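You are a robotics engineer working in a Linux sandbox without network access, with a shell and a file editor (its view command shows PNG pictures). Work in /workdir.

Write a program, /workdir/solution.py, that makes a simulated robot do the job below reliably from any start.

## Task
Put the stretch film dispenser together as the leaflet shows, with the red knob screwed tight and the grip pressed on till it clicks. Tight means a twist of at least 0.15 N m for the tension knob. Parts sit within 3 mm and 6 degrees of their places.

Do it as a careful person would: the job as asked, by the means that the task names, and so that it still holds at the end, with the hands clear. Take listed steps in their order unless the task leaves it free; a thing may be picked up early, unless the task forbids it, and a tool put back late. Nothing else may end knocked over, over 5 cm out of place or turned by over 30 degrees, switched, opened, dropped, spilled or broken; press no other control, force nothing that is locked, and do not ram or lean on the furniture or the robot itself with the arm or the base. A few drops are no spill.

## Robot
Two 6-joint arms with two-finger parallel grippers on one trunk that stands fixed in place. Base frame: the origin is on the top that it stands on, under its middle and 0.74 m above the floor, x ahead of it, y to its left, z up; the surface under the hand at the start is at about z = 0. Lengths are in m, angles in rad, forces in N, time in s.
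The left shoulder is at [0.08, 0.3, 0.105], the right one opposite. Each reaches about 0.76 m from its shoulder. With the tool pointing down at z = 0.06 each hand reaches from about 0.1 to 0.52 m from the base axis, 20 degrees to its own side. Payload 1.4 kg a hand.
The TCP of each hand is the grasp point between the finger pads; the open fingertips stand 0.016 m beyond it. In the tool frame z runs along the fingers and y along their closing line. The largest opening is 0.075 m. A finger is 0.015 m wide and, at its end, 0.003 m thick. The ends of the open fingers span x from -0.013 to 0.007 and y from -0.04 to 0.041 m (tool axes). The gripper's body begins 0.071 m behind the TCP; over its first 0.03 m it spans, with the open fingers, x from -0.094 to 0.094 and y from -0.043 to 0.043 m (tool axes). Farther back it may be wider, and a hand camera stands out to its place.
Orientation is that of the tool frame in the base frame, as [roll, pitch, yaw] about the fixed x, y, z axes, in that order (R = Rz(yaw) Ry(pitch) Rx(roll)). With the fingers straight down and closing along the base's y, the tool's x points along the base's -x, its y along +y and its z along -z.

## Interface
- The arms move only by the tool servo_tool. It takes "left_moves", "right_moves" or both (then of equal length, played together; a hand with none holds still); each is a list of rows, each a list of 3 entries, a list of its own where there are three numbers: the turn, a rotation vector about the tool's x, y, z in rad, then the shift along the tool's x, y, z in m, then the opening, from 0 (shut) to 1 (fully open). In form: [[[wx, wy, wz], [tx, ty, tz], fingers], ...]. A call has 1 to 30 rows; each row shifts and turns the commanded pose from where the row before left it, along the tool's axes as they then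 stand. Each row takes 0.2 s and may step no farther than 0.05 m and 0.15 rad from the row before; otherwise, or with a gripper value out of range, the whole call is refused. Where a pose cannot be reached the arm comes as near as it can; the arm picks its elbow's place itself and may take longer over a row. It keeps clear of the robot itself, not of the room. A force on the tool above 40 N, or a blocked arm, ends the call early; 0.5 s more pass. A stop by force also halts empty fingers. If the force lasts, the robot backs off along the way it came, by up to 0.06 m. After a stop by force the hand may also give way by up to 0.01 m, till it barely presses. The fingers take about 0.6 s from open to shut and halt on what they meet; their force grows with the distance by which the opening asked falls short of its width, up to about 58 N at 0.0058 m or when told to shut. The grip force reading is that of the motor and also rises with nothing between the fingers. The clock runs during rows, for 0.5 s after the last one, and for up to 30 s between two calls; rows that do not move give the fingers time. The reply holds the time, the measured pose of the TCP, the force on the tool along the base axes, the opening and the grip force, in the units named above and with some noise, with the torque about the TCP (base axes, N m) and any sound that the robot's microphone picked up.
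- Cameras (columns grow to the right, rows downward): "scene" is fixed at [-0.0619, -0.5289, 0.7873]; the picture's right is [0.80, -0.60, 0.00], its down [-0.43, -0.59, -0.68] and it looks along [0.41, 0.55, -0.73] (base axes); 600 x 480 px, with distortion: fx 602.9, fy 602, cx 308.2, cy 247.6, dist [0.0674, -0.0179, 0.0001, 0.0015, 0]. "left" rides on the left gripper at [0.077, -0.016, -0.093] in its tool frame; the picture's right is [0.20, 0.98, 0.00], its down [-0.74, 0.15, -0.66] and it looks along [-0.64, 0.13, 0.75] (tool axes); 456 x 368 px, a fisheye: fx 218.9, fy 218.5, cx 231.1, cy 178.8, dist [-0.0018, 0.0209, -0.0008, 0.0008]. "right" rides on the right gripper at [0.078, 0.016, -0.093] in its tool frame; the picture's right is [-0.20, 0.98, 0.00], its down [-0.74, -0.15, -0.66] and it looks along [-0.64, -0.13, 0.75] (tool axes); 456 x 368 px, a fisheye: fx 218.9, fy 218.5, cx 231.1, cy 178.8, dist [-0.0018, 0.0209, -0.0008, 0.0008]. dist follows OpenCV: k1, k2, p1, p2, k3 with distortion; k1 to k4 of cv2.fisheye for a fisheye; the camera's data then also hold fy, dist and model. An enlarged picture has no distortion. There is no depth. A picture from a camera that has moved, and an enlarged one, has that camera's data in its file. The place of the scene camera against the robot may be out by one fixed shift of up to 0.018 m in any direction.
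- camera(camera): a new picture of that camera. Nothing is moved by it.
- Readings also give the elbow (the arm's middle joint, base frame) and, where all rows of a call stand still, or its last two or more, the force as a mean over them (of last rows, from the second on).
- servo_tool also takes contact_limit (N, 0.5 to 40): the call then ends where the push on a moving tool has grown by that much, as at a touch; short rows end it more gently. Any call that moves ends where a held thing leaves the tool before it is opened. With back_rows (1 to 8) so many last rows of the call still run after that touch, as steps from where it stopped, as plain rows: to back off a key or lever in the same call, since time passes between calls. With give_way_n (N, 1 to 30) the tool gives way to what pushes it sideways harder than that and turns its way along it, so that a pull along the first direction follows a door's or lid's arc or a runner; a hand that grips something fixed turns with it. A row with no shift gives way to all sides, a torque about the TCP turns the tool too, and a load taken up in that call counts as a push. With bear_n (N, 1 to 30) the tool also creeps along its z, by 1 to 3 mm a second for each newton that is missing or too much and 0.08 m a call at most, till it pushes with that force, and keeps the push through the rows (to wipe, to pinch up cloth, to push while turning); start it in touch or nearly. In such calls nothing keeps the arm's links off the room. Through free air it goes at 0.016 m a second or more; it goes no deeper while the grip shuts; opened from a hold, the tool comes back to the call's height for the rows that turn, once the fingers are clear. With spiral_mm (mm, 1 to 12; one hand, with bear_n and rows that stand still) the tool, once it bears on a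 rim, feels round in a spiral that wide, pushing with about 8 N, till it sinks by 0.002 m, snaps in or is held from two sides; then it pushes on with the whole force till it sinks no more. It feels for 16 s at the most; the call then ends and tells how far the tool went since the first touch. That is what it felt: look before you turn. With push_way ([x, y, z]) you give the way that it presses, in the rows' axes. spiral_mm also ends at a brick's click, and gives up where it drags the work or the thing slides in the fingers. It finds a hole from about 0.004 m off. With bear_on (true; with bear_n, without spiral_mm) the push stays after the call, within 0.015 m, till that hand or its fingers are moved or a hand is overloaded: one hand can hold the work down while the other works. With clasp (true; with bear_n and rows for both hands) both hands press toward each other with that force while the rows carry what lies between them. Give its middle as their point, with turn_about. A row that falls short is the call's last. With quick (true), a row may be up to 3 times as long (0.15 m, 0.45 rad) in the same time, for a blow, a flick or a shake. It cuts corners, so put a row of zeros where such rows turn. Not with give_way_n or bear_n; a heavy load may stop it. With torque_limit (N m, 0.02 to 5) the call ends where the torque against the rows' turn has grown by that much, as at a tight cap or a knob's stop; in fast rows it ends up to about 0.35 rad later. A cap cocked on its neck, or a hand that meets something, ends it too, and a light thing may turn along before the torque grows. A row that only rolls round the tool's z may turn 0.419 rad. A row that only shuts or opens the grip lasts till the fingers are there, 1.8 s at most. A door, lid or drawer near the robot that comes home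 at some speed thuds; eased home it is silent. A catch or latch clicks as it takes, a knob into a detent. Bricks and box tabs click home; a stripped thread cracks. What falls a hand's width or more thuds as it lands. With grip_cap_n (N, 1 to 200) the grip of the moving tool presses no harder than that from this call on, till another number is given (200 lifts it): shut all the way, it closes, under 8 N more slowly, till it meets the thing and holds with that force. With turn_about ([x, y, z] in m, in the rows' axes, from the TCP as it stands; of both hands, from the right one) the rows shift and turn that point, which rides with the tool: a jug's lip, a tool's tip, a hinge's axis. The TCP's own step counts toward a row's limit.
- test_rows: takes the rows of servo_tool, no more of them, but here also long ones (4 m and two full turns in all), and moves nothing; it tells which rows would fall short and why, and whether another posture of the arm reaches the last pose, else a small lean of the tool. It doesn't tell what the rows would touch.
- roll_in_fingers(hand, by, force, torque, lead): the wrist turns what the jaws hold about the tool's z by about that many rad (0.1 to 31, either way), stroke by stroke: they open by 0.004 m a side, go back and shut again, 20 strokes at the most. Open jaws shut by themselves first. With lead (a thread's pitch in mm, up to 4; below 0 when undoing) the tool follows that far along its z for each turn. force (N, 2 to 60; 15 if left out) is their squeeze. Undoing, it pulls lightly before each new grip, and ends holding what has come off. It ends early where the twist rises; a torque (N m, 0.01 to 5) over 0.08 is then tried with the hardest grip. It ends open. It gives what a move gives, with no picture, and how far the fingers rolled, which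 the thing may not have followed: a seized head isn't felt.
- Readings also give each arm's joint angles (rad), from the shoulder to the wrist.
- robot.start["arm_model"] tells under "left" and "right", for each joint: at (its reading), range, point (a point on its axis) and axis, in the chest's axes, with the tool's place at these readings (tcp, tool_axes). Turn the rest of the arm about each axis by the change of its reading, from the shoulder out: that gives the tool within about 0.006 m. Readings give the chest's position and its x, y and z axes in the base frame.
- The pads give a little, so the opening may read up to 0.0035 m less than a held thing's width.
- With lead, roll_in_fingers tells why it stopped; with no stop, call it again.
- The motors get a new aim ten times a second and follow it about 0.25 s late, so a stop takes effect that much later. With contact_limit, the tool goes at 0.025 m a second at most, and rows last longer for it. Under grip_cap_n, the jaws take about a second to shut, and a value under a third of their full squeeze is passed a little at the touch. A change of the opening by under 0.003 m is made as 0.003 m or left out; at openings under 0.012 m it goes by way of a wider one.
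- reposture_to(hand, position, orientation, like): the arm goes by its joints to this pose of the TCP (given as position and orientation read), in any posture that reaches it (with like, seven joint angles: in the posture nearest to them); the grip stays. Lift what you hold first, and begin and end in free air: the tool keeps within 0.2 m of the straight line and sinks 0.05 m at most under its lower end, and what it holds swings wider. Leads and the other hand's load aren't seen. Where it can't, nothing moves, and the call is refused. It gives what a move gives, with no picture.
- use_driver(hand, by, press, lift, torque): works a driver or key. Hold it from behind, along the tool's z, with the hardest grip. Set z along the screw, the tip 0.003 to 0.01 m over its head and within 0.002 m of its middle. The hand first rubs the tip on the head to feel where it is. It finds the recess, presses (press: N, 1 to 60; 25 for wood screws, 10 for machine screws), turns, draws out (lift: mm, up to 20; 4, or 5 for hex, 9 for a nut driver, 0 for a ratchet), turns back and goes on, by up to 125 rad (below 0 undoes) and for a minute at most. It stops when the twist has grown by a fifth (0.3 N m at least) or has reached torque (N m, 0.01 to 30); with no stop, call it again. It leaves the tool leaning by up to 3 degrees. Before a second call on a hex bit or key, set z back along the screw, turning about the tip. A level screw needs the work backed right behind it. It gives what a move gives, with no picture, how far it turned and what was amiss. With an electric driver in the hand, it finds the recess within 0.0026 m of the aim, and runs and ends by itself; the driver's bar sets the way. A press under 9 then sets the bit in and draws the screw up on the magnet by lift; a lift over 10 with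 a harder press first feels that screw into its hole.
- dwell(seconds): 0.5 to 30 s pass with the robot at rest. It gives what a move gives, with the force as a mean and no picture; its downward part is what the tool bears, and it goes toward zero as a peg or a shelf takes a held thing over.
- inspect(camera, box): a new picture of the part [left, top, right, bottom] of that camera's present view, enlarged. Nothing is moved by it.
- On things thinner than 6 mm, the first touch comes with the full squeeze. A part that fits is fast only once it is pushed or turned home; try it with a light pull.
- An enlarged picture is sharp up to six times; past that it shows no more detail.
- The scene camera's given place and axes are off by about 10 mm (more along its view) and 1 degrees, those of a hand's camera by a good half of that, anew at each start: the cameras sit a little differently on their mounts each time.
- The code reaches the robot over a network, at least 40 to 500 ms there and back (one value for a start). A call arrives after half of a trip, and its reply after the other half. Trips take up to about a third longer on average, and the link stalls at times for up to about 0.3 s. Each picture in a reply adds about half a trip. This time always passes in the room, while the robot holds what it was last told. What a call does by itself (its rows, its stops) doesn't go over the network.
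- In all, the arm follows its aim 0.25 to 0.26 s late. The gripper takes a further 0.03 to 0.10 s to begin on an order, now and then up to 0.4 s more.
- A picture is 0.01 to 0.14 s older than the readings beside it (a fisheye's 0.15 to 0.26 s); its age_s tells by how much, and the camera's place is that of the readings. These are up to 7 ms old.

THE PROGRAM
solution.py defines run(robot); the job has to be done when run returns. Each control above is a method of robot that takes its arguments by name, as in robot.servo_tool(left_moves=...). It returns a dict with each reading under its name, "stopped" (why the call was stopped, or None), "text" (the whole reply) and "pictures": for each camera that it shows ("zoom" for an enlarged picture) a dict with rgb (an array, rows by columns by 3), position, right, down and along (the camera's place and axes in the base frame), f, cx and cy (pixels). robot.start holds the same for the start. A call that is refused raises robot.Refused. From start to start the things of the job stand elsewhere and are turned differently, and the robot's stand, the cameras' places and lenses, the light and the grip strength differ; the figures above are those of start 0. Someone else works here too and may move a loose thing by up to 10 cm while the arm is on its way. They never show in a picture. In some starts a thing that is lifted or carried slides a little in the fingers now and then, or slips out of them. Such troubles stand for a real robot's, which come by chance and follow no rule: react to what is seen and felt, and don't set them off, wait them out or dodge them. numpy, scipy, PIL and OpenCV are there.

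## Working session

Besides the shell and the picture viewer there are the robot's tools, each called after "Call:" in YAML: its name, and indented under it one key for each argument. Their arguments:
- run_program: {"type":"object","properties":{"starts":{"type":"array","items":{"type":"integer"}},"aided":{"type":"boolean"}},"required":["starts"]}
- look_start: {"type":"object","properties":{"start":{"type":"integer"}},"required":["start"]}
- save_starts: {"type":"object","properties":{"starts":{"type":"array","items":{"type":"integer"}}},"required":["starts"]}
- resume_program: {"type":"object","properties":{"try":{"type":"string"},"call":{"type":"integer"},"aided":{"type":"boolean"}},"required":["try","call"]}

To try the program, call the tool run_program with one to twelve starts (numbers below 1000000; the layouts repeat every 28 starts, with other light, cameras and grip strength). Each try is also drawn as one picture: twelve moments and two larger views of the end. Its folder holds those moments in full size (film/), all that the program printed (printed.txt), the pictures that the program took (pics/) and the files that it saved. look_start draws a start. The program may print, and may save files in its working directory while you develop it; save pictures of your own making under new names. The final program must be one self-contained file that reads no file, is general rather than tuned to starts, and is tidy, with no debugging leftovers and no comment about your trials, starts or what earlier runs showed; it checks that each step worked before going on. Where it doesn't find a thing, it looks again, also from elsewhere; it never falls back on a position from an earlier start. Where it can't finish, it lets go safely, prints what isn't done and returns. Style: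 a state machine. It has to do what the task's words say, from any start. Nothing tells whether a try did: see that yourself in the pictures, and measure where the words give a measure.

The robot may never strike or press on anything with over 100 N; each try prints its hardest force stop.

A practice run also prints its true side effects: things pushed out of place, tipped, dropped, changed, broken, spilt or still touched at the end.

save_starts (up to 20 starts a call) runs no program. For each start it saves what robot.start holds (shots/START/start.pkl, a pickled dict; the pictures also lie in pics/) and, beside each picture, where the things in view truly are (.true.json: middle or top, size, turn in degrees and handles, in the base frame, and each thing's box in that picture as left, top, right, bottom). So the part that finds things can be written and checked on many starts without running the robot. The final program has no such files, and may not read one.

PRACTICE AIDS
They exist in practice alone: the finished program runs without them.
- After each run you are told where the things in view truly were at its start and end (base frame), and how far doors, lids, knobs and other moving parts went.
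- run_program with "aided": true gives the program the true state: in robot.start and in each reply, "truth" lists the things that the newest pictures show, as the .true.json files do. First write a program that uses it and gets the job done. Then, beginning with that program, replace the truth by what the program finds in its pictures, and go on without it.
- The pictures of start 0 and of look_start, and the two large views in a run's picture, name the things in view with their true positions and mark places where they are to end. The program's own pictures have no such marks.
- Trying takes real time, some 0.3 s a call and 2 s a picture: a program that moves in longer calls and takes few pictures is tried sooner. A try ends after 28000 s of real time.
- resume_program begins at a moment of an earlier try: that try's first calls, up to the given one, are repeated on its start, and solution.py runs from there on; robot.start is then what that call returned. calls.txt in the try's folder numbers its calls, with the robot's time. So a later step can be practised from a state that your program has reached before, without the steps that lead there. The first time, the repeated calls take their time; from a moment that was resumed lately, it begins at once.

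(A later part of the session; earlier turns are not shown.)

```bash
cd /workdir && cat src/a_geom.py src/b_things.py
```

```text
from functools import lru_cache

import cv2
import numpy as np
from scipy.optimize import least_squares
from scipy.spatial.transform import Rotation

# ---------------------------------------------------------------- geometry

X, Y, Z = np.eye(3)
DEG = np.pi / 180
MM = 0.001


def unit(v):
    v = np.asarray(v, float)
    return v / (np.linalg.norm(v, axis=-1, keepdims=True) + 1e-12)


def norm(v):
    return np.linalg.norm(v, axis=-1)


def rot(w):
    return cv2.Rodrigues(np.asarray(w, float))[0]


def rotvec(R):
    return Rotation.from_matrix(R[:3, :3]).as_rotvec()


def swing(a, b):
    """The least rotation that takes direction a to direction b."""
    axis = np.cross(a, b)
    return rot(unit(axis) * np.arctan2(norm(axis), np.dot(a, b)))


def pose(p=(0, 0, 0), R=None):
    T = np.eye(4)
    T[:3, 3] = p
    if R is not None:
        T[:3, :3] = R
    return T


def inv(T):
    return pose(-T[:3, :3].T @ T[:3, 3], T[:3, :3].T)


def apply(T, points):
    return np.asarray(points) @ T[:3, :3].T + T[:3, 3]


def twist(x):
    return pose(x[:3], rot(x[3:6]))


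def untwist(T):
    return np.r_[T[:3, 3], rotvec(T)]


def turn_about(point, R):
    return pose(point - R @ point, R)


def wrap(a):
    return (a + np.pi) % (2 * np.pi) - np.pi


def heading(v):
    return np.arctan2(v[1], v[0])


def level(yaw):
    return np.array([np.cos(yaw), np.sin(yaw), 0.0])


def angle_about(axis, a, b):
    a, b = a - axis * (a @ axis), b - axis * (b @ axis)
    return np.arctan2(axis @ np.cross(a, b), a @ b)


def tool_axes(yaw, tilt):
    """Fingers down with the camera behind them, swung by tilt toward the heading yaw."""
    return rot(Z * yaw) @ rot(-Y * tilt) @ np.diag([-1.0, 1.0, -1.0])


def lathe(profile, centre=(0, 0), n=48):
    """The corners of a convex turned body; (radius, height) pairs and centre are in mm."""
    a = np.arange(n) * 2 * np.pi / n
    return MM * np.vstack([np.c_[centre[0] + r * np.cos(a), centre[1] + r * np.sin(a), np.full(n, z)]
                           for r, z in profile])


def box(xs, ys, zs):
    return np.array([[x, y, z] for x in xs for y in ys for z in zs], float)


# ---------------------------------------------------------------- the things

BOARD = 0.012
PLATE = 0.008
SPINDLE_X, SPINDLE_TOP = 0.042, 0.156
POST_X, POST_TOP = -0.056, 0.105
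FULL_OPENING = 0.075
TIP = np.array([-0.002, 0.0, 0.016])

CHROMA = np.array([[1, -1, 0] / np.sqrt(2), [1, 1, -2] / np.sqrt(6)], np.float32)
HUES = {"blue": (-118, 25), "brown": (59, 12), "green": (172, 28), "orange": (60, 12), "brass": (78, 9), "red": (34, 12)}


def puck(radius, low, high, edge):
    return lathe([(radius - edge, low), (radius, low + edge), (radius, high - edge), (radius - edge, high)])


class Kind:
    """A sort of part. Its origin is the middle of its foot, and its z is up once it is fitted.

    Given in mm: seat, the height of its foot in the frame; width, where it is gripped; tip, the
    height of the fingertips on it. tilt is how far the hand best leans with it, in degrees."""

    def __init__(self, name, tone, bodies, seat=0, width=0, tip=0, tilt=0, squeeze=40, rod=(SPINDLE_X, SPINDLE_TOP)):
        self.name, self.tone, self.squeeze = name, tone, squeeze
        self.seat, self.width, self.tip, self.tilt = seat * MM, width * MM, tip * MM, tilt * DEG
        self.rod_x, self.rod_top = rod
        self.shape = [(tone, body) for body in bodies]
        self.corners = np.vstack(bodies)
        self.height, self.radius = self.corners[:, 2].max(), norm(self.corners[:, :2]).max()
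        self.middle = Z * self.height / 2
        self.solids = list({(0, 0, 0, round(norm(b[:, :2]).max(), 4), b[:, 2].min(), b[:, 2].max()) for b in bodies})
        self.opening = min(FULL_OPENING, max(self.width + 0.022, 2 * self.radius + 0.016))


DISC = Kind("brake disc", "brown", [puck(22, 0, 9, 0.6)], seat=8, width=44, tip=5, tilt=33)
BLACK_PLUG = Kind("black core plug", "dark", [puck(29, 0, 5.5, 0.6), lathe([(18.6, 5.5), (18.6, 20.6), (16, 27)])],
                  seat=17, width=37.2, tip=11, tilt=30)
ROLL = Kind("stretch film roll", "green", [puck(28.1, 0, 100, 1.3)], seat=22.5, width=56, tip=59, tilt=30, squeeze=20)
ORANGE_PLUG = Kind("orange core plug", "orange", [lathe([(16, 0), (18.6, 6), (18.6, 20)]), puck(28, 20, 29, 0.6)],
                   seat=102.5, width=56, tip=25, tilt=24)
COLLAR = Kind("thrust collar", "brass", [puck(15, 0, 9, 0.75)], seat=131.5, width=30, tip=5, tilt=24)
KNOB = Kind("tension knob", "red",
            [puck(11, 0, 10.5, 0.5), lathe([(18.4, 10), (18.4, 21.7), (15.4, 25)])]
            + [lathe([(7.4, 10), (7.4, 21.7), (4.4, 25)], 14.1 * level(k * np.pi / 3), 24) for k in range(6)],
            seat=140.5, width=38.5, tip=7, tilt=22)
GRIP = Kind("rubber grip", "dark", [lathe([(18.3, 0), (18.3, 6.4), (15.7, 12.3)]), lathe([(15.7, 12.3), (15.7, 107.8), (13.5, 110)])],
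            seat=8, width=31.4, tip=62, squeeze=25, rod=(POST_X, POST_TOP))
STACK = [DISC, BLACK_PLUG, ROLL, ORANGE_PLUG, COLLAR, KNOB]
PARTS = STACK + [GRIP]

FRAME = Kind("dispenser frame", "blue",
             [np.vstack([lathe([(7.5, 0), (7.5, 7.2), (6.7, 8)], (x, y), 24) for x in (-77.5, 77.5) for y in (-32.5, 32.5)])])
FRAME.solids = [(0, 0.092, 0.047, 0.005, 0, PLATE), (SPINDLE_X, 0, 0, 0.005, 0, SPINDLE_TOP), (POST_X, 0, 0, 0.008, 0, POST_TOP)]


def seat_of(kind, height=None):
    """A part's pose in the frame: seated, or with its foot at this height."""
    return pose([kind.rod_x, 0, kind.seat if height is None else height])


def moved(shape, T):
    return [(tone, apply(T, body)) for tone, body in shape]


def frame_shape(fitted):
    """The frame with these parts on it, as seen from above and from the side of the post."""
    shape, top = list(FRAME.shape), PLATE / MM
    for kind in STACK:
        if kind in fitted:
            shape += [(tone, b) for tone, b in moved(kind.shape, seat_of(kind)) if b[:, 2].max() > (top + 1) * MM]
            top = (kind.seat + kind.height) / MM
    for radius, low, high in ((5, top, 136), (4, max(top, 136), SPINDLE_TOP / MM)):
        if low < high:
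            shape.append(("steel", lathe([(radius, low), (radius, high - 0.5), (radius - 0.5, high)], (SPINDLE_X / MM, 0), 24)))
    if GRIP in fitted:
        return shape + moved(GRIP.shape, seat_of(GRIP))
    return shape + [("steel", lathe([(8, PLATE / MM), (8, POST_TOP / MM)], (POST_X / MM, 0), 24))]


def finger_shape(opening):
    """The fingers in tool axes; each row is a cross-section: z, front x, back x, thickness."""
    sections = np.array([(16, 3.8, -8.9, 2.85), (-11.8, 4.2, -29, 7.5), (-45, 6.4, -53, 19), (-60, 7, -94, 24)]) * MM
    bodies = []
    for pair in zip(sections, sections[1:]):
        for side in (-1, 1):
            body = np.array([(x, y, z) for z, front, back, thick in pair
                             for x, y in ((front, 0), (front, thick), (back, 0), (back, 0.00285))])
            body[:, 1] = side * (body[:, 1] + opening / 2 + 0.0002)
            bodies.append(body)
    return [("dark" if k < 4 else None, body) for k, body in enumerate(bodies)]


@lru_cache(maxsize=None)
def finger_points(opening):
    """Points on the outside of the fingers, in tool axes."""
    points = []
    for z in np.linspace(0.016, -0.06, 13):
        back = np.interp(z, [-0.045, 0.016], [-0.094, -0.009])
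        front, thick = np.interp(z, [0, 0.016], [0.007, 0.004]), np.interp(z, [-0.06, -0.012, 0.016], [0.027, 0.008, 0.003])
        for x in np.linspace(front, back, 2 + int((front - back) / 0.014)):
            points += [(x, side * (opening / 2 + y), z) for side in (-1, 1) for y in (0, thick)]
    return np.array(points)


# The palm, the camera's bar and the wrist, as lowest and highest corners in tool axes.
HAND_BLOCKS = np.array([[(-94, -43, -110), (7, 43, -60)], [(0, -32, -120), (98, 32, -90)], [(-84, -40, -205), (-4, 40, -110)]]) * MM
HAND_POINTS = np.vstack([box(*np.linspace(low, high, 5).T[:2], (low[2], high[2])) for low, high in HAND_BLOCKS])
ROD_POINTS = np.array([(x, 0, z, radius) for x, _, _, radius, _, top in FRAME.solids[1:] for z in np.linspace(0.02, top - radius, 20)])
```

```bash
cd /workdir && cat src/d_arm.py src/e_room.py
```

```text
# ---------------------------------------------------------------- the arms

class Setback(Exception):
    """A step did not work."""


class Chain:
    """An arm's kinematics. Its fourth reading is the third joint; the third reading never moves."""

    JOINTS = [0, 1, 3, 4, 5, 6]

    def __init__(self, start, side):
        model, chest = start["arm_model"][side], np.array(start["chest position"])
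        self.at = np.array(model["at"])[self.JOINTS]
        self.range = np.array(model["range"])[self.JOINTS]
        self.points = np.array(model["point"])[self.JOINTS] + chest
        self.axes = unit(np.array(model["axis"])[self.JOINTS])
        self.tool = pose(model["tcp"] + chest, Rotation.from_matrix(np.array(model["tool_axes"]).T).as_matrix())
        self.wrist = self.points[5] + self.axes[5] * ((self.points[4] - self.points[5]) @ self.axes[5])
        self.wrist_in_tool = apply(inv(self.tool), self.wrist)

    def forward(self, q):
        T = np.eye(4)
        for point, axis, angle in zip(self.points, self.axes, q - self.at):
            T = T @ turn_about(point, rot(axis * angle))
        return T @ self.tool

    def inverse(self, T):
        P, A, across = self.points, self.axes, self.axes[1]
        wrist = apply(T, self.wrist_in_tool)
        swivel = angle_about(A[0], self.wrist - P[0], wrist - P[0])
        back = rot(-A[0] * swivel)
        wrist, turn = P[0] + back @ (wrist - P[0]), back @ T[:3, :3] @ self.tool[:3, :3].T
        pitch = angle_about(across, A[5], turn @ A[5])
        span = wrist - rot(across * pitch) @ (self.wrist - P[3]) - P[1]
        upper, fore = P[2] - P[1], P[3] - P[2]
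        a, b, c = norm([upper, fore, span])
        if not abs(a - b) < c < a + b:
            return None
        elbow = np.arccos((c * c - a * a - b * b) / (2 * a * b)) - angle_about(across, upper, fore)
        shoulder = angle_about(across, upper + rot(across * elbow) @ fore, span)
        turn = rot(-across * pitch) @ turn
        sideways = angle_about(A[4], A[5], turn @ A[5])
        roll = angle_about(A[5], across, rot(-A[4] * sideways) @ turn @ across)
        middle = self.range.mean(axis=1)
        return middle + wrap(self.at + [swivel, shoulder, elbow, pitch - shoulder - elbow, sideways, roll] - middle)


def straight(start, goal, step=0.02):
    w, d = rotvec(inv(start) @ goal), goal[:3, 3] - start[:3, 3]
    n = int(max(norm(d) / step, norm(w) / 0.08)) + 1
    return [pose(start[:3, 3] + d * t, start[:3, :3] @ rot(w * t)) for t in np.arange(1, n + 1) / n]


def raised(T, by):
    return pose(Z * by) @ T


class Arm:
    """One arm with its camera. Poses are true ones: the joints' offsets are allowed for."""

    def __init__(self, robot, readings, side):
        self.robot, self.readings, self.side = robot, readings, side
        self.chain = Chain(robot.start, side)
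        self.base = self.chain.points[0]
        self.outward = np.sign(self.base[1])
        self.offsets = np.zeros(6)
        self.lens = View(robot.start["pictures"][side])
        self.given_mount = self.mount = inv(self.read_pose) @ self.lens.given
        self.opening = FULL_OPENING
        self.load, self.held = None, None

    def read(self, name):
        return np.array(self.readings[f"{self.side}_{name}"])

    @property
    def read_pose(self):
        return pose(self.read("position"), Rotation.from_euler("xyz", self.read("orientation")).as_matrix())

    @property
    def width(self):
        return float(self.read("grip_width"))

    @property
    def tool(self):
        return self.chain.forward(self.chain.inverse(self.read_pose) + self.offsets)

    def joints(self, T):
        q = self.chain.inverse(T)
        return None if q is None else q - self.offsets

    def slack(self, T):
        """How far the joints stay from their ends at this pose."""
        q = self.joints(T)
        return -1.0 if q is None else min((q - self.chain.range[:, 0]).min(), (self.chain.range[:, 1] - q).min())

    def bearing(self, point):
        return heading(point - self.base)

    def arc(self, start, goal):
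        """The poses along an even move of the joints."""
        a, b = self.chain.inverse(start), self.chain.inverse(goal)
        n = int(np.abs(b - a) @ [16, 14, 12, 10, 8, 8] * 0.6) + 1
        while True:
            path = [start] + [self.chain.forward(a + (b - a) * t) for t in np.arange(1, n + 1) / n]
            steps = np.array([untwist(inv(p) @ q) for p, q in zip(path, path[1:])])
            excess = max(norm(steps[:, :3]).max() / 0.032, norm(steps[:, 3:]).max() / 0.13)
            if excess <= 1:
                return path[1:]
            n = int(n * excess) + 1

    def play(self, rows, **limits):
        """Run rows; tells whether they all ran."""
        for first in range(0, len(rows), 30):
            reply = self.robot.servo_tool(**{self.side + "_moves": rows[first:first + 30]}, **limits)
            self.readings.update(reply)
            if reply["stopped"] or "out of reach" in reply["text"]:
                return False
        return True

    def row(self, step=np.eye(4)):
        return [list(rotvec(step)), list(step[:3, 3]), 0.0 if self.load else self.opening / FULL_OPENING]

    def follow(self, path, rest=0, **limits):
        """Take the tool through these poses, and rest for some rows."""
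        joints = [self.joints(T) for T in path]
        if any(q is None for q in joints):
            raise Setback("a pose is out of reach")
        poses = [self.read_pose] + [self.chain.forward(q) for q in joints]
        return self.play([self.row(inv(a) @ b) for a, b in zip(poses, poses[1:])] + [self.row()] * rest, **limits)

    def line(self, goal, step=0.02, rest=0, **limits):
        return self.follow(straight(self.tool, goal, step), rest, **limits)

    def settle(self, goal, within=0.0005, tries=4, point=TIP):
        """Nudge the tool against its friction until a point of it is where the goal has it."""
        for _ in range(tries):
            if norm(apply(self.tool, point) - apply(goal, point)) < within:
                break
            self.line(goal, rest=1)

    def open(self, opening):
        self.load, self.opening = None, opening
        self.play([self.row()] * 2)

    def shut(self, kind, squeeze):
        self.load = kind
        self.play([self.row()] * 3, grip_cap_n=squeeze)

    def look(self, points=None, margin=0.0):
        """A picture, enlarged round these points if any are given; None if they are out of view."""
        if points is None:
            data = self.robot.camera(camera=self.side)["pictures"][self.side]
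        else:
            near = apply(inv(self.tool @ self.mount), points)
            uv, grow = self.lens.project(near), 4 + margin * self.lens.f[0] / norm(near.mean(axis=0))
            low, high = np.maximum(uv.min(axis=0) - grow, 0), np.minimum(uv.max(axis=0) + grow, self.lens.size)
            if (high - low).min() < 16:
                return None
            data = self.robot.inspect(camera=self.side, box=[int(v) for v in np.r_[low, high]])["pictures"]["zoom"]
        view = View(data)
        view.joints = self.chain.inverse(view.given @ inv(self.given_mount))
        view.tool = self.chain.forward(view.joints + self.offsets)
        view.camera = view.tool @ self.mount
        view.fingers = bodies_of(finger_shape(self.width), inv(self.mount))
        return view


# ---------------------------------------------------------------- room to move

def distance(points, solid):
    """From points to an upright rounded block (x, half length, half width, rounding, bottom, top)."""
    x, length, width, rounding, low, high = solid
    side = np.hypot(np.maximum(np.abs(points[:, 0] - x) - length, 0), np.maximum(np.abs(points[:, 1]) - width, 0)) - rounding
    up = np.maximum(low - points[:, 2], points[:, 2] - high)
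    return (np.hypot(np.maximum(side, 0), np.maximum(up, 0)) + np.minimum(np.maximum(side, up), 0)).min()


class Room:
    """Where the things are, and the ways for a hand between them."""

    def __init__(self):
        self.loose = {}
        self.fitted = []
        self.frame = None
        self.floor = BOARD + SPINDLE_TOP

    def things(self):
        """Each known thing with its pose."""
        known = dict(self.loose)
        if self.frame is not None:
            known.update({kind: self.frame @ seat_of(kind) for kind in self.fitted})
            known[FRAME] = self.frame
        return known

    def gap(self, points, skip=()):
        """The least distance from points to the things, and to what stands behind the board."""
        gaps = [1.0]
        for kind, T in self.things().items():
            if kind not in skip:
                local = apply(inv(T), points)
                gaps += [distance(local, solid) for solid in kind.solids]
        if self.frame is not None:
            ahead, z = self.frame[0, 3] + 0.177 - points[:, 0], points[:, 2]
            gaps += [np.maximum(ahead + 0.005, z - 0.08).min(), np.maximum(ahead + 0.025, z - 0.12).min(),
                     np.maximum(0.94 * (ahead + 0.36 * z), z - 0.27).min()]
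        return min(gaps)

    def clearance(self, arm, T, opening, skip=(), flying=False, load=None):
        """How clear the hand is at a pose; below zero if it collides or is out of reach.

        Only while flying do the fingers and the load have to keep off the board."""
        if arm.slack(T) < 0.07:
            return -1.0
        body = apply(T, HAND_POINTS)
        points = apply(T, np.vstack([HAND_POINTS, finger_points(round(opening, 3))] + ([] if load is None else [load])))
        own_base = distance(points - arm.base * [1, 1, 0], (0, 0, 0, 0.07, 0, 0.16))
        gaps = [self.gap(points, skip), own_base, (points if flying else body)[:, 2].min() - self.floor]
        if self.frame is not None:
            rods = apply(inv(T) @ self.frame, ROD_POINTS[:, :3])
            gaps += [(norm(rods - np.clip(rods, *block)) - ROD_POINTS[:, 3]).min() for block in HAND_BLOCKS]
        return min(gaps)

    def flight(self, arm, T):
        if arm.load is None:
            return self.clearance(arm, T, arm.opening, flying=True)
        return self.clearance(arm, T, arm.load.width, flying=True, load=apply(arm.held, arm.load.corners[::6]))

    def travel(self, arm, goal, rest=0):
        """Go to a pose through free air, over the things where that is needed."""
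        start, best = arm.tool, (0.001, None)
        for height in (0, 0.08, 0.12, 0.16, 0.2, 0.24, 0.28, 0.32):
            up, over = self.aloft(arm, start, height), self.aloft(arm, goal, height)
            if up is None or over is None:
                continue
            path = (straight(start, up, 0.03) if up is not start else []) + arm.arc(up, over)
            path += straight(over, goal, 0.025) if over is not goal else []
            gaps = np.array([self.flight(arm, T) for T in [start] + path])
            places = np.array([T[:3, 3] for T in [start] + path])
            wanted = np.minimum(gaps[0] + 0.2 * norm(places - places[0]), gaps[-1] + 0.2 * norm(places - places[-1]))
            if (gaps >= np.minimum(wanted - 0.003, 0.025)).all():
                best = (1.0, path)
                break
            best = max(best, (gaps[1:].min(), path), key=lambda pair: pair[0])
        if best[1] is None:
            raise Setback(f"there is no free way for the {arm.side} arm")
        if not arm.follow(best[1], rest):
            raise Setback(f"the {arm.side} arm was stopped on its way")

    @staticmethod
    def aloft(arm, T, height):
        """The pose at this height at least, leaning outward as far as the arm needs."""
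        if T[2, 3] >= height:
            return T
        across = np.cross(level(arm.bearing(T[:3, 3])), Z)
        for lean in np.arange(0, 50, 5) * DEG:
            higher = pose([T[0, 3], T[1, 3], height], rot(across * lean) @ T[:3, :3])
            if arm.slack(higher) > 0.12:
                return higher
        return None

    def vantages(self, arm, target, distances, tilts, ahead, clear):
        """Free poses from which the camera sees a point, `ahead` degrees off the tool's z toward the fingertips."""
        found = []
        for far in distances:
            for tilt in tilts:
                for turn in range(-60, 61, 15):
                    R = tool_axes(arm.bearing(target) + turn * DEG, tilt * DEG)
                    T = pose(target - R @ (far * rot(-Y * ahead * DEG) @ Z + arm.mount[:3, 3]), R)
                    if arm.slack(T) > 0.15 and self.flight(arm, T) > clear:
                        found.append(T)
        return found
```

```bash
cd /workdir && cat src/c_vision.py src/f_sight.py
```

```text
# ---------------------------------------------------------------- pictures

class View:
    """One picture with its lens. Points are in the camera's axes."""

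    def __init__(self, data):
        self.rgb = data["rgb"]
        self.size = np.array(self.rgb.shape[1::-1])
        axes = np.array([data["right"], data["down"], data["along"]]).T
        self.given = pose(data["position"], Rotation.from_matrix(axes).as_matrix())
        self.f = np.array([data["f"], data.get("fy", data["f"])])
        self.centre = np.array([data["cx"], data["cy"]])
        self.dist = np.array(data.get("dist", np.zeros(5)), float)
        self.fisheye = data.get("model") == "fisheye"
        self.smooth = cv2.GaussianBlur(self.rgb.astype(np.float32), (0, 0), 0.8) + 12
        self.log = np.log(self.smooth)
        self.light = self.log.mean(axis=2)
        chroma = self.log @ CHROMA.T
        grey = (norm(chroma) < 0.2) & (self.light > 3.8) & (self.light < 5.4)
        self.chroma = chroma - (np.median(chroma[grey], axis=0) if grey.sum() > 100 else 0)

    def project(self, P):
        k = self.dist
        if self.fisheye:
            r = norm(P[:, :2]) + 1e-12
            t = np.arctan2(r, P[:, 2])
            t = t * (1 + k[0] * t ** 2 + k[1] * t ** 4 + k[2] * t ** 6 + k[3] * t ** 8)
            return P[:, :2] * (t / r)[:, None] * self.f + self.centre
        x, y = (P[:, :2] / np.maximum(P[:, 2:], 0.003)).T
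        r2 = np.minimum(x * x + y * y, 2.0)
        g = 1 + k[0] * r2 + k[1] * r2 ** 2 + k[4] * r2 ** 3
        return np.c_[x * g + 2 * k[2] * x * y + k[3] * (r2 + 2 * x * x),
                     y * g + k[2] * (r2 + 2 * y * y) + 2 * k[3] * x * y] * self.f + self.centre

    def rays(self, uv):
        K = np.array([[self.f[0], 0, self.centre[0]], [0, self.f[1], self.centre[1]], [0, 0, 1]])
        undo = cv2.fisheye.undistortPoints if self.fisheye else cv2.undistortPoints
        xy = undo(np.asarray(uv, float).reshape(-1, 1, 2), K, self.dist).reshape(-1, 2)
        return unit(np.c_[xy, np.ones(len(xy))])

    def shows(self, uv, margin=3):
        return ((uv > margin) & (uv < self.size - 1 - margin)).all(axis=1)

    def mask(self, bodies, grow=0):
        """The pixels that these convex bodies fill."""
        out = np.zeros(self.light.shape, np.uint8)
        for body in bodies:
            if body[:, 2].max() > 0.01:
                uv = self.project(body)
                cv2.fillConvexPoly(out, np.round(np.clip(uv[hull(uv)], -2e4, 2e4) * 8).astype(np.int32), 1, shift=3)
        return cv2.dilate(out, np.ones((2 * grow + 1,) * 2, np.uint8)) > 0

    def strength(self, tone):
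        """How strongly each pixel has this tone."""
        if tone == "dark":
            return np.where(norm(self.chroma) < 0.2, -self.light, -9)
        hue, spread = HUES[tone]
        off = wrap(np.arctan2(self.chroma[..., 1], self.chroma[..., 0]) - hue * DEG)
        return norm(self.chroma) * (np.abs(off) < spread * DEG)


def hull(uv):
    return cv2.convexHull(uv.astype(np.float32), returnPoints=False)[:, 0]


def within(polygon, points, margin):
    side = np.roll(polygon, -1, axis=0) - polygon
    out = unit(np.c_[side[:, 1], -side[:, 0]])
    return (points @ out.T - (out * polygon).sum(axis=1)).max(axis=1) < margin


def bodies_of(shape, T):
    return [apply(T, body) for _, body in shape]


def outline(view, shape, T, hidden):
    """Points along the visible outline of a shape: (tone, shape points, pixels, outward normals) a body.

    Bodies of one tone merge, later bodies cover earlier ones, and one without a tone only covers."""
    placed = bodies_of(shape, T)
    flat = [view.project(P) for P in placed]
    hulls = [hull(uv) for uv in flat]
    found = []
    for k, ((tone, body), P, uv, a) in enumerate(zip(shape, placed, flat, hulls)):
        if tone is None or len(a) < 3:
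            continue
        b = np.roll(a, -1)
        side = uv[b] - uv[a]
        ends = np.r_[0, np.cumsum(norm(side))]
        s = np.arange(2, ends[-1], max(4, ends[-1] / 3000))
        i = np.searchsorted(ends, s) - 1
        t = ((s - ends[i]) / (ends[i + 1] - ends[i]))[:, None]
        pixels = uv[a[i]] + side[i] * t
        t = t * P[a[i], 2:] / (t * P[a[i], 2:] + (1 - t) * P[b[i], 2:])
        points = body[a[i]] * (1 - t) + body[b[i]] * t
        keep = view.shows(pixels) & (apply(T, points)[:, 2] > 0.02)
        keep[keep] = ~hidden[tuple(pixels[keep].astype(int).T[::-1])]
        for j, (other, _) in enumerate(shape):
            if j != k and (j > k or other == tone) and keep.any() and len(hulls[j]) > 2:
                keep[keep] = ~within(flat[j][hulls[j]], pixels[keep], -0.3 if other == tone else 3)
        if keep.any():
            found.append((tone, points[keep], pixels[keep], unit(np.c_[side[i, 1], -side[i, 0]])[keep]))
    return found


def find_edges(view, tone, pixels, normals, reach):
    """How far along each normal the edge of a thing of this tone lies, and how clear it is (0 to 1)."""
    s = np.arange(-reach - 4, reach + 4.1, 0.5)
    along = np.c_[-normals[:, 1], normals[:, 0]]
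    grids = [((pixels + along * a)[:, None] + normals[:, None] * s[:, None]).astype(np.float32) for a in (-1.5, 0, 1.5)]
    colour = np.mean([cv2.remap(view.smooth, g[..., 0], g[..., 1], cv2.INTER_LINEAR, borderMode=cv2.BORDER_REPLICATE)
                      for g in grids], axis=0)
    drop = np.log(np.roll(colour, 2, axis=1) / np.roll(colour, -2, axis=1)) / 2
    if tone == "steel":
        score = 0.5 * norm(drop)
    elif tone == "dark":
        score = -drop.mean(axis=2)
    else:
        score = drop @ (level(HUES[tone][0] * DEG)[:2] @ CHROMA)
    if tone == "green":
        score = np.maximum(score, 0.15 * norm(drop))
    peak = (score > np.roll(score, 1, axis=1)) & (score >= np.roll(score, -1, axis=1)) & (np.abs(s) <= reach)
    best = np.argmax(np.minimum(score, 0.04 + 0.25 * score) * peak * np.exp(-0.8 * (s / reach) ** 2), axis=1)
    rows = np.arange(len(pixels))
    clear = np.clip((score[rows, best] - 0.008) / 0.022, 0, 1) * peak[rows, best]
    near = np.clip(best[:, None] + np.arange(-5, 6), 0, len(s) - 1)
    patch = colour[rows[:, None], near]
    slope = np.maximum((np.diff(patch, axis=1) * unit(patch[:, -1] - patch[:, 0])[:, None]).sum(axis=2), 0) ** 2
    return s[best] + slope @ np.arange(-2.25, 2.3, 0.5) / (slope.sum(axis=1) + 1e-9), clear


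class Fit:
    """A shape's pose T in the camera's axes, found by laying its outline on the edges in the views.

    leeway holds how far it may be from `expected` along and about its own axes; cover holds bodies in front of it.
    support is the share of the visible outline that lies on edges."""

    def __init__(self, views, shape, expected, leeway, cover=(), start=None, reach=0.02):
        self.T = expected if start is None else start
        self.support, self.shares, self.points = 0.0, {}, 0
        hidden = [view.mask(cover, 2 + int(0.006 * view.f[0])) for view in views]
        x = untwist(inv(expected) @ self.T)
        for share in (1, 0.7, 0.5, 0.3, 0.2, 0.1, 0, 0):
            rows = []
            for view, mask in zip(views, hidden):
                span = int(max(3, reach * share * view.f[0]))
                for tone, points, pixels, normals in outline(view, shape, self.T, mask):
                    off, clear = find_edges(view, tone, pixels, normals, span)
                    flat = [view.project(apply(expected @ twist(x + d), points)) for d in np.r_[np.eye(6), np.zeros((1, 6))] * 1e-6]
                    slopes = np.array([((uv - flat[6]) * normals).sum(axis=1) for uv in flat[:6]]).T * 1e6
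                    rows.append((slopes, off, clear, np.full(len(off), max(0.9, span / 4)), np.full(len(off), tone)))
            if sum(len(row[1]) for row in rows) < 12:
                return
            J, off, clear, width, tones = (np.concatenate(column) for column in zip(*rows))
            step, stiff = np.zeros(6), np.diag(1 / np.square(leeway))
            for slack in (3, 2, 1.5, 1, 1, 1):
                weight = clear / (1 + ((off - J @ step) / (width * slack)) ** 2) ** 2 / 4
                self.information = J.T @ (J * weight[:, None]) + stiff
                step = np.linalg.solve(self.information, J.T @ (weight * off) - stiff @ x)
            x = x + step
            self.T = expected @ twist(x)
        on_edge = (np.abs(off - J @ step) < 1.5) & (clear > 0.3)
        self.support, self.points = on_edge.mean(), int(on_edge.sum())
        self.shares = {tone: on_edge[tones == tone].mean() for tone in set(tones)}


def slide_onto(view, shape, tone, T, cover, reach):
    """Turn a pose about the camera, by up to reach, to where the shape's bodies of this tone best cover it."""
    inner = view.mask(bodies_of([part for part in shape if part[0] == tone], T))
    if not inner.any():
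        return T
    value, hidden = view.strength(tone), view.mask(cover)
    if tone == "dark":
        value = np.clip((value - np.percentile(value[~hidden], 40) - 0.3) * 5, -1, 1)
    else:
        value = np.clip((value - 0.22) * 8, -1, 1)
    value[hidden] = 0
    rim = cv2.dilate(inner.astype(np.uint8), np.ones((17, 17), np.uint8)) > 0
    r = int(reach * view.f[0]) + 1
    match = cv2.matchTemplate(np.pad(value.astype(np.float32), r), (2.0 * inner - rim).astype(np.float32), cv2.TM_CCORR)
    shift = np.array(np.unravel_index(match.argmax(), match.shape))[::-1] - r
    middle = np.argwhere(inner).mean(axis=0)[::-1]
    return pose(R=swing(*view.rays([middle, middle + shift]))) @ T


def patches(view, tone, hidden):
    """Connected patches of a tone, cut at several strengths, as masks."""
    value = view.strength(tone)
    cuts = np.arange(-4.9, -3.2, 0.13) if tone == "dark" else (0.14, 0.22, 0.32, 0.48)
    for cut in cuts:
        mask = cv2.morphologyEx(((value > cut) & ~hidden).astype(np.uint8), cv2.MORPH_OPEN, np.ones((2, 2), np.uint8))
        for contour in cv2.findContours(mask, cv2.RETR_EXTERNAL, cv2.CHAIN_APPROX_NONE)[0]:
            if 25 < cv2.contourArea(contour) < 0.6 * mask.size:
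                yield cv2.drawContours(np.zeros_like(mask), [contour], -1, 1, -1) > 0


# ---------------------------------------------------------------- finding things

def resting_poses(kind):
    """The ways in which a thing can rest on the board at the origin; a lying one has its z along x."""
    poses = [] if kind is GRIP else [pose(Z * BOARD)]
    if kind in (BLACK_PLUG, ORANGE_PLUG, KNOB):
        poses.append(pose(Z * (BOARD + kind.height), rot(X * np.pi)))
    if kind not in (FRAME, DISC, COLLAR):
        poses.append(pose([-kind.height / 2, 0, BOARD + kind.radius], rot(Y * (np.pi / 2 + 0.025 * (kind is GRIP)))))
    return poses


def lies(T):
    return abs(T[2, 2]) < 0.7


def on_level(view, pixels, z):
    """Where the rays through pixels meet a level plane."""
    rays = view.rays(pixels) @ view.camera[:3, :3].T
    return view.camera[:3, 3] + rays * ((z - view.camera[2, 3]) / np.minimum(rays[:, 2:], -0.02))


def sightings(view, kind, cover):
    """Likely places of a thing in a wide picture, best first; each is a list of poses that it may have there."""
    hidden, to_camera, found = view.mask(cover, 2), inv(view.camera), []
    for patch in patches(view, kind.tone, hidden):
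        pixels = np.argwhere(patch)[:, ::-1]
        for rest in resting_poses(kind):
            height = apply(rest, kind.middle)[2]
            ground = on_level(view, pixels[::1 + len(pixels) // 300], height)
            middle = np.median(ground, axis=0)
            if not (0.1 < middle[0] < 0.56 and abs(middle[1]) < 0.7):
                continue
            along = heading(np.linalg.eigh(np.cov(ground[:, :2].T))[1][:, 1])
            turns = (0, -0.3, 0.3, np.pi / 2) if kind is FRAME or lies(rest) else (0,)
            for turn in turns:
                T = pose(middle * [1, 1, 0], rot(Z * (along + turn))) @ rest
                drawn = view.mask(bodies_of(kind.shape, to_camera @ T)) & ~hidden
                overlap = (drawn & patch).sum() / (drawn | patch).sum()
                if overlap > 0.4:
                    found.append((overlap, T))
    places = []
    for overlap, T in sorted(found, key=lambda pair: -pair[0]):
        place = next((p for p in places if norm((apply(T, kind.middle) - apply(p[0], kind.middle))[:2]) < 0.03), None)
        if place is None:
            places.append([T])
        elif all(abs(T[2, 2] - U[2, 2]) > 0.5 for U in place):
            place.append(T)
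    return places[:4]


def stands_out(view, tone, bodies, cover):
    """Whether the picture has this tone where the bodies are, more than round them."""
    free = ~view.mask(cover, 3)
    inner = view.mask(bodies)
    rim = view.mask(bodies, 10) & ~inner & free
    if (inner & free).sum() < 200 or rim.sum() < 50:
        return False
    if tone == "dark":
        return np.percentile(view.light[rim], 65) - np.median(view.light[inner & free]) > 0.25
    return (view.strength(tone)[inner & free] > 0.15).mean() > 0.45


def match(view, shape, T, axes, leeway, cover, reach=0.025, slide=None):
    """Fit a shape that is expected at T; leeway is in `axes`. Gives the fit, with its pose as .pose."""
    local, expected = moved(shape, inv(axes) @ T), inv(view.camera) @ axes
    start = expected
    if slide:
        slid = slide_onto(view, local, shape[0][0], expected, cover, slide)[:3, 3]
        up = expected[:3, 2]
        start = pose(slid * (expected[:3, 3] @ up) / (slid @ up), expected[:3, :3])
    fit = Fit([view], local, expected, leeway, cover, start, reach)
    fit.pose = view.camera @ fit.T @ inv(axes) @ T
    return fit


def match_resting(view, kind, poses, cover):
    """Fit a loose part that rests near one of these poses; None if it is not there."""
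    best = (0.6, None)
    for T in poses:
        middle = apply(T, kind.middle)
        for turn in (0, np.pi) if lies(T) else (0, np.pi / 9, -np.pi / 9) if kind is KNOB else (0,):
            for slide in (0.2, None):
                fit = match(view, kind.shape, turn_about(middle, rot(Z * turn)) @ T, pose(middle),
                            [0.03, 0.03, 0.005, 0.015, 0.015, 0.3], cover, 0.04, slide)
                afloat = apply(fit.pose, kind.corners)[:, 2].min() - BOARD
                merit = fit.support - (afloat / 0.03) ** 2 + 0.03 * T[2, 2]
                if merit > best[0] and fit.points > 40 and stands_out(view, kind.tone, bodies_of(kind.shape, inv(view.camera) @ fit.pose), cover):
                    best = (merit, fit)
    return best[1]


def fit_fingers(arm):
    """Find how the camera truly sits against the fingers; tells whether that worked."""
    shape, tips = finger_shape(arm.width), box([0.004, -0.009], [-0.045, 0.045], [0.016, -0.01])
    view = arm.look(apply(arm.tool, tips), 0.008)
    local, expected, fits = moved(shape, pose(-TIP)), inv(arm.given_mount) @ pose(TIP), []
    for depth in (0, -0.007, 0.007, -0.014, 0.014):
        start = raised(expected, depth)
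        start = pose(slide_onto(view, local, "dark", start, [], 0.12)[:3, 3], expected[:3, :3])
        fits.append(Fit([view], local, expected, [0.008] * 3 + [0.008] * 3, start=start, reach=0.03))
    best = max(fits, key=lambda fit: fit.support)
    if best.support > 0.7:
        arm.mount = arm.finger_mount = pose(TIP) @ inv(best.T)
    return best.support > 0.7


def calibrate(arms, sights, frame):
    """Set the joints' offsets so that all sights of the frame agree; gives its pose and the sights' misfits."""
    def unpack(x):
        mounts = [turn_about(TIP, rot(x[9 + 9 * k:12 + 9 * k])) @ arm.finger_mount for k, arm in enumerate(arms)]
        return pose([x[0], x[1], BOARD], rot(Z * x[2])), [x[3 + 9 * k:9 + 9 * k] for k in range(len(arms))], mounts

    def misfits(x):
        T, offsets, mounts = unpack(x)
        return np.array([untwist(inv(T) @ arms[k].chain.forward(joints + offsets[k]) @ mounts[k] @ seen)
                         for k, joints, seen in sights]) / ([0.0015] * 3 + [0.006] * 3)

    spread = np.r_[[10] * 3, ([0.04] * 6 + [0.008] * 3) * len(arms)]
    x = np.r_[frame[:2, 3], heading(frame[:3, 0]), np.zeros(9 * len(arms))]
    x = least_squares(lambda x: np.r_[misfits(x).ravel(), x / spread], x, loss="soft_l1", f_scale=2, x_scale=0.01).x
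    frame, offsets, mounts = unpack(x)
    for arm, offset, mount in zip(arms, offsets, mounts):
        arm.offsets, arm.mount = offset, mount
    return frame, norm(misfits(x))
```

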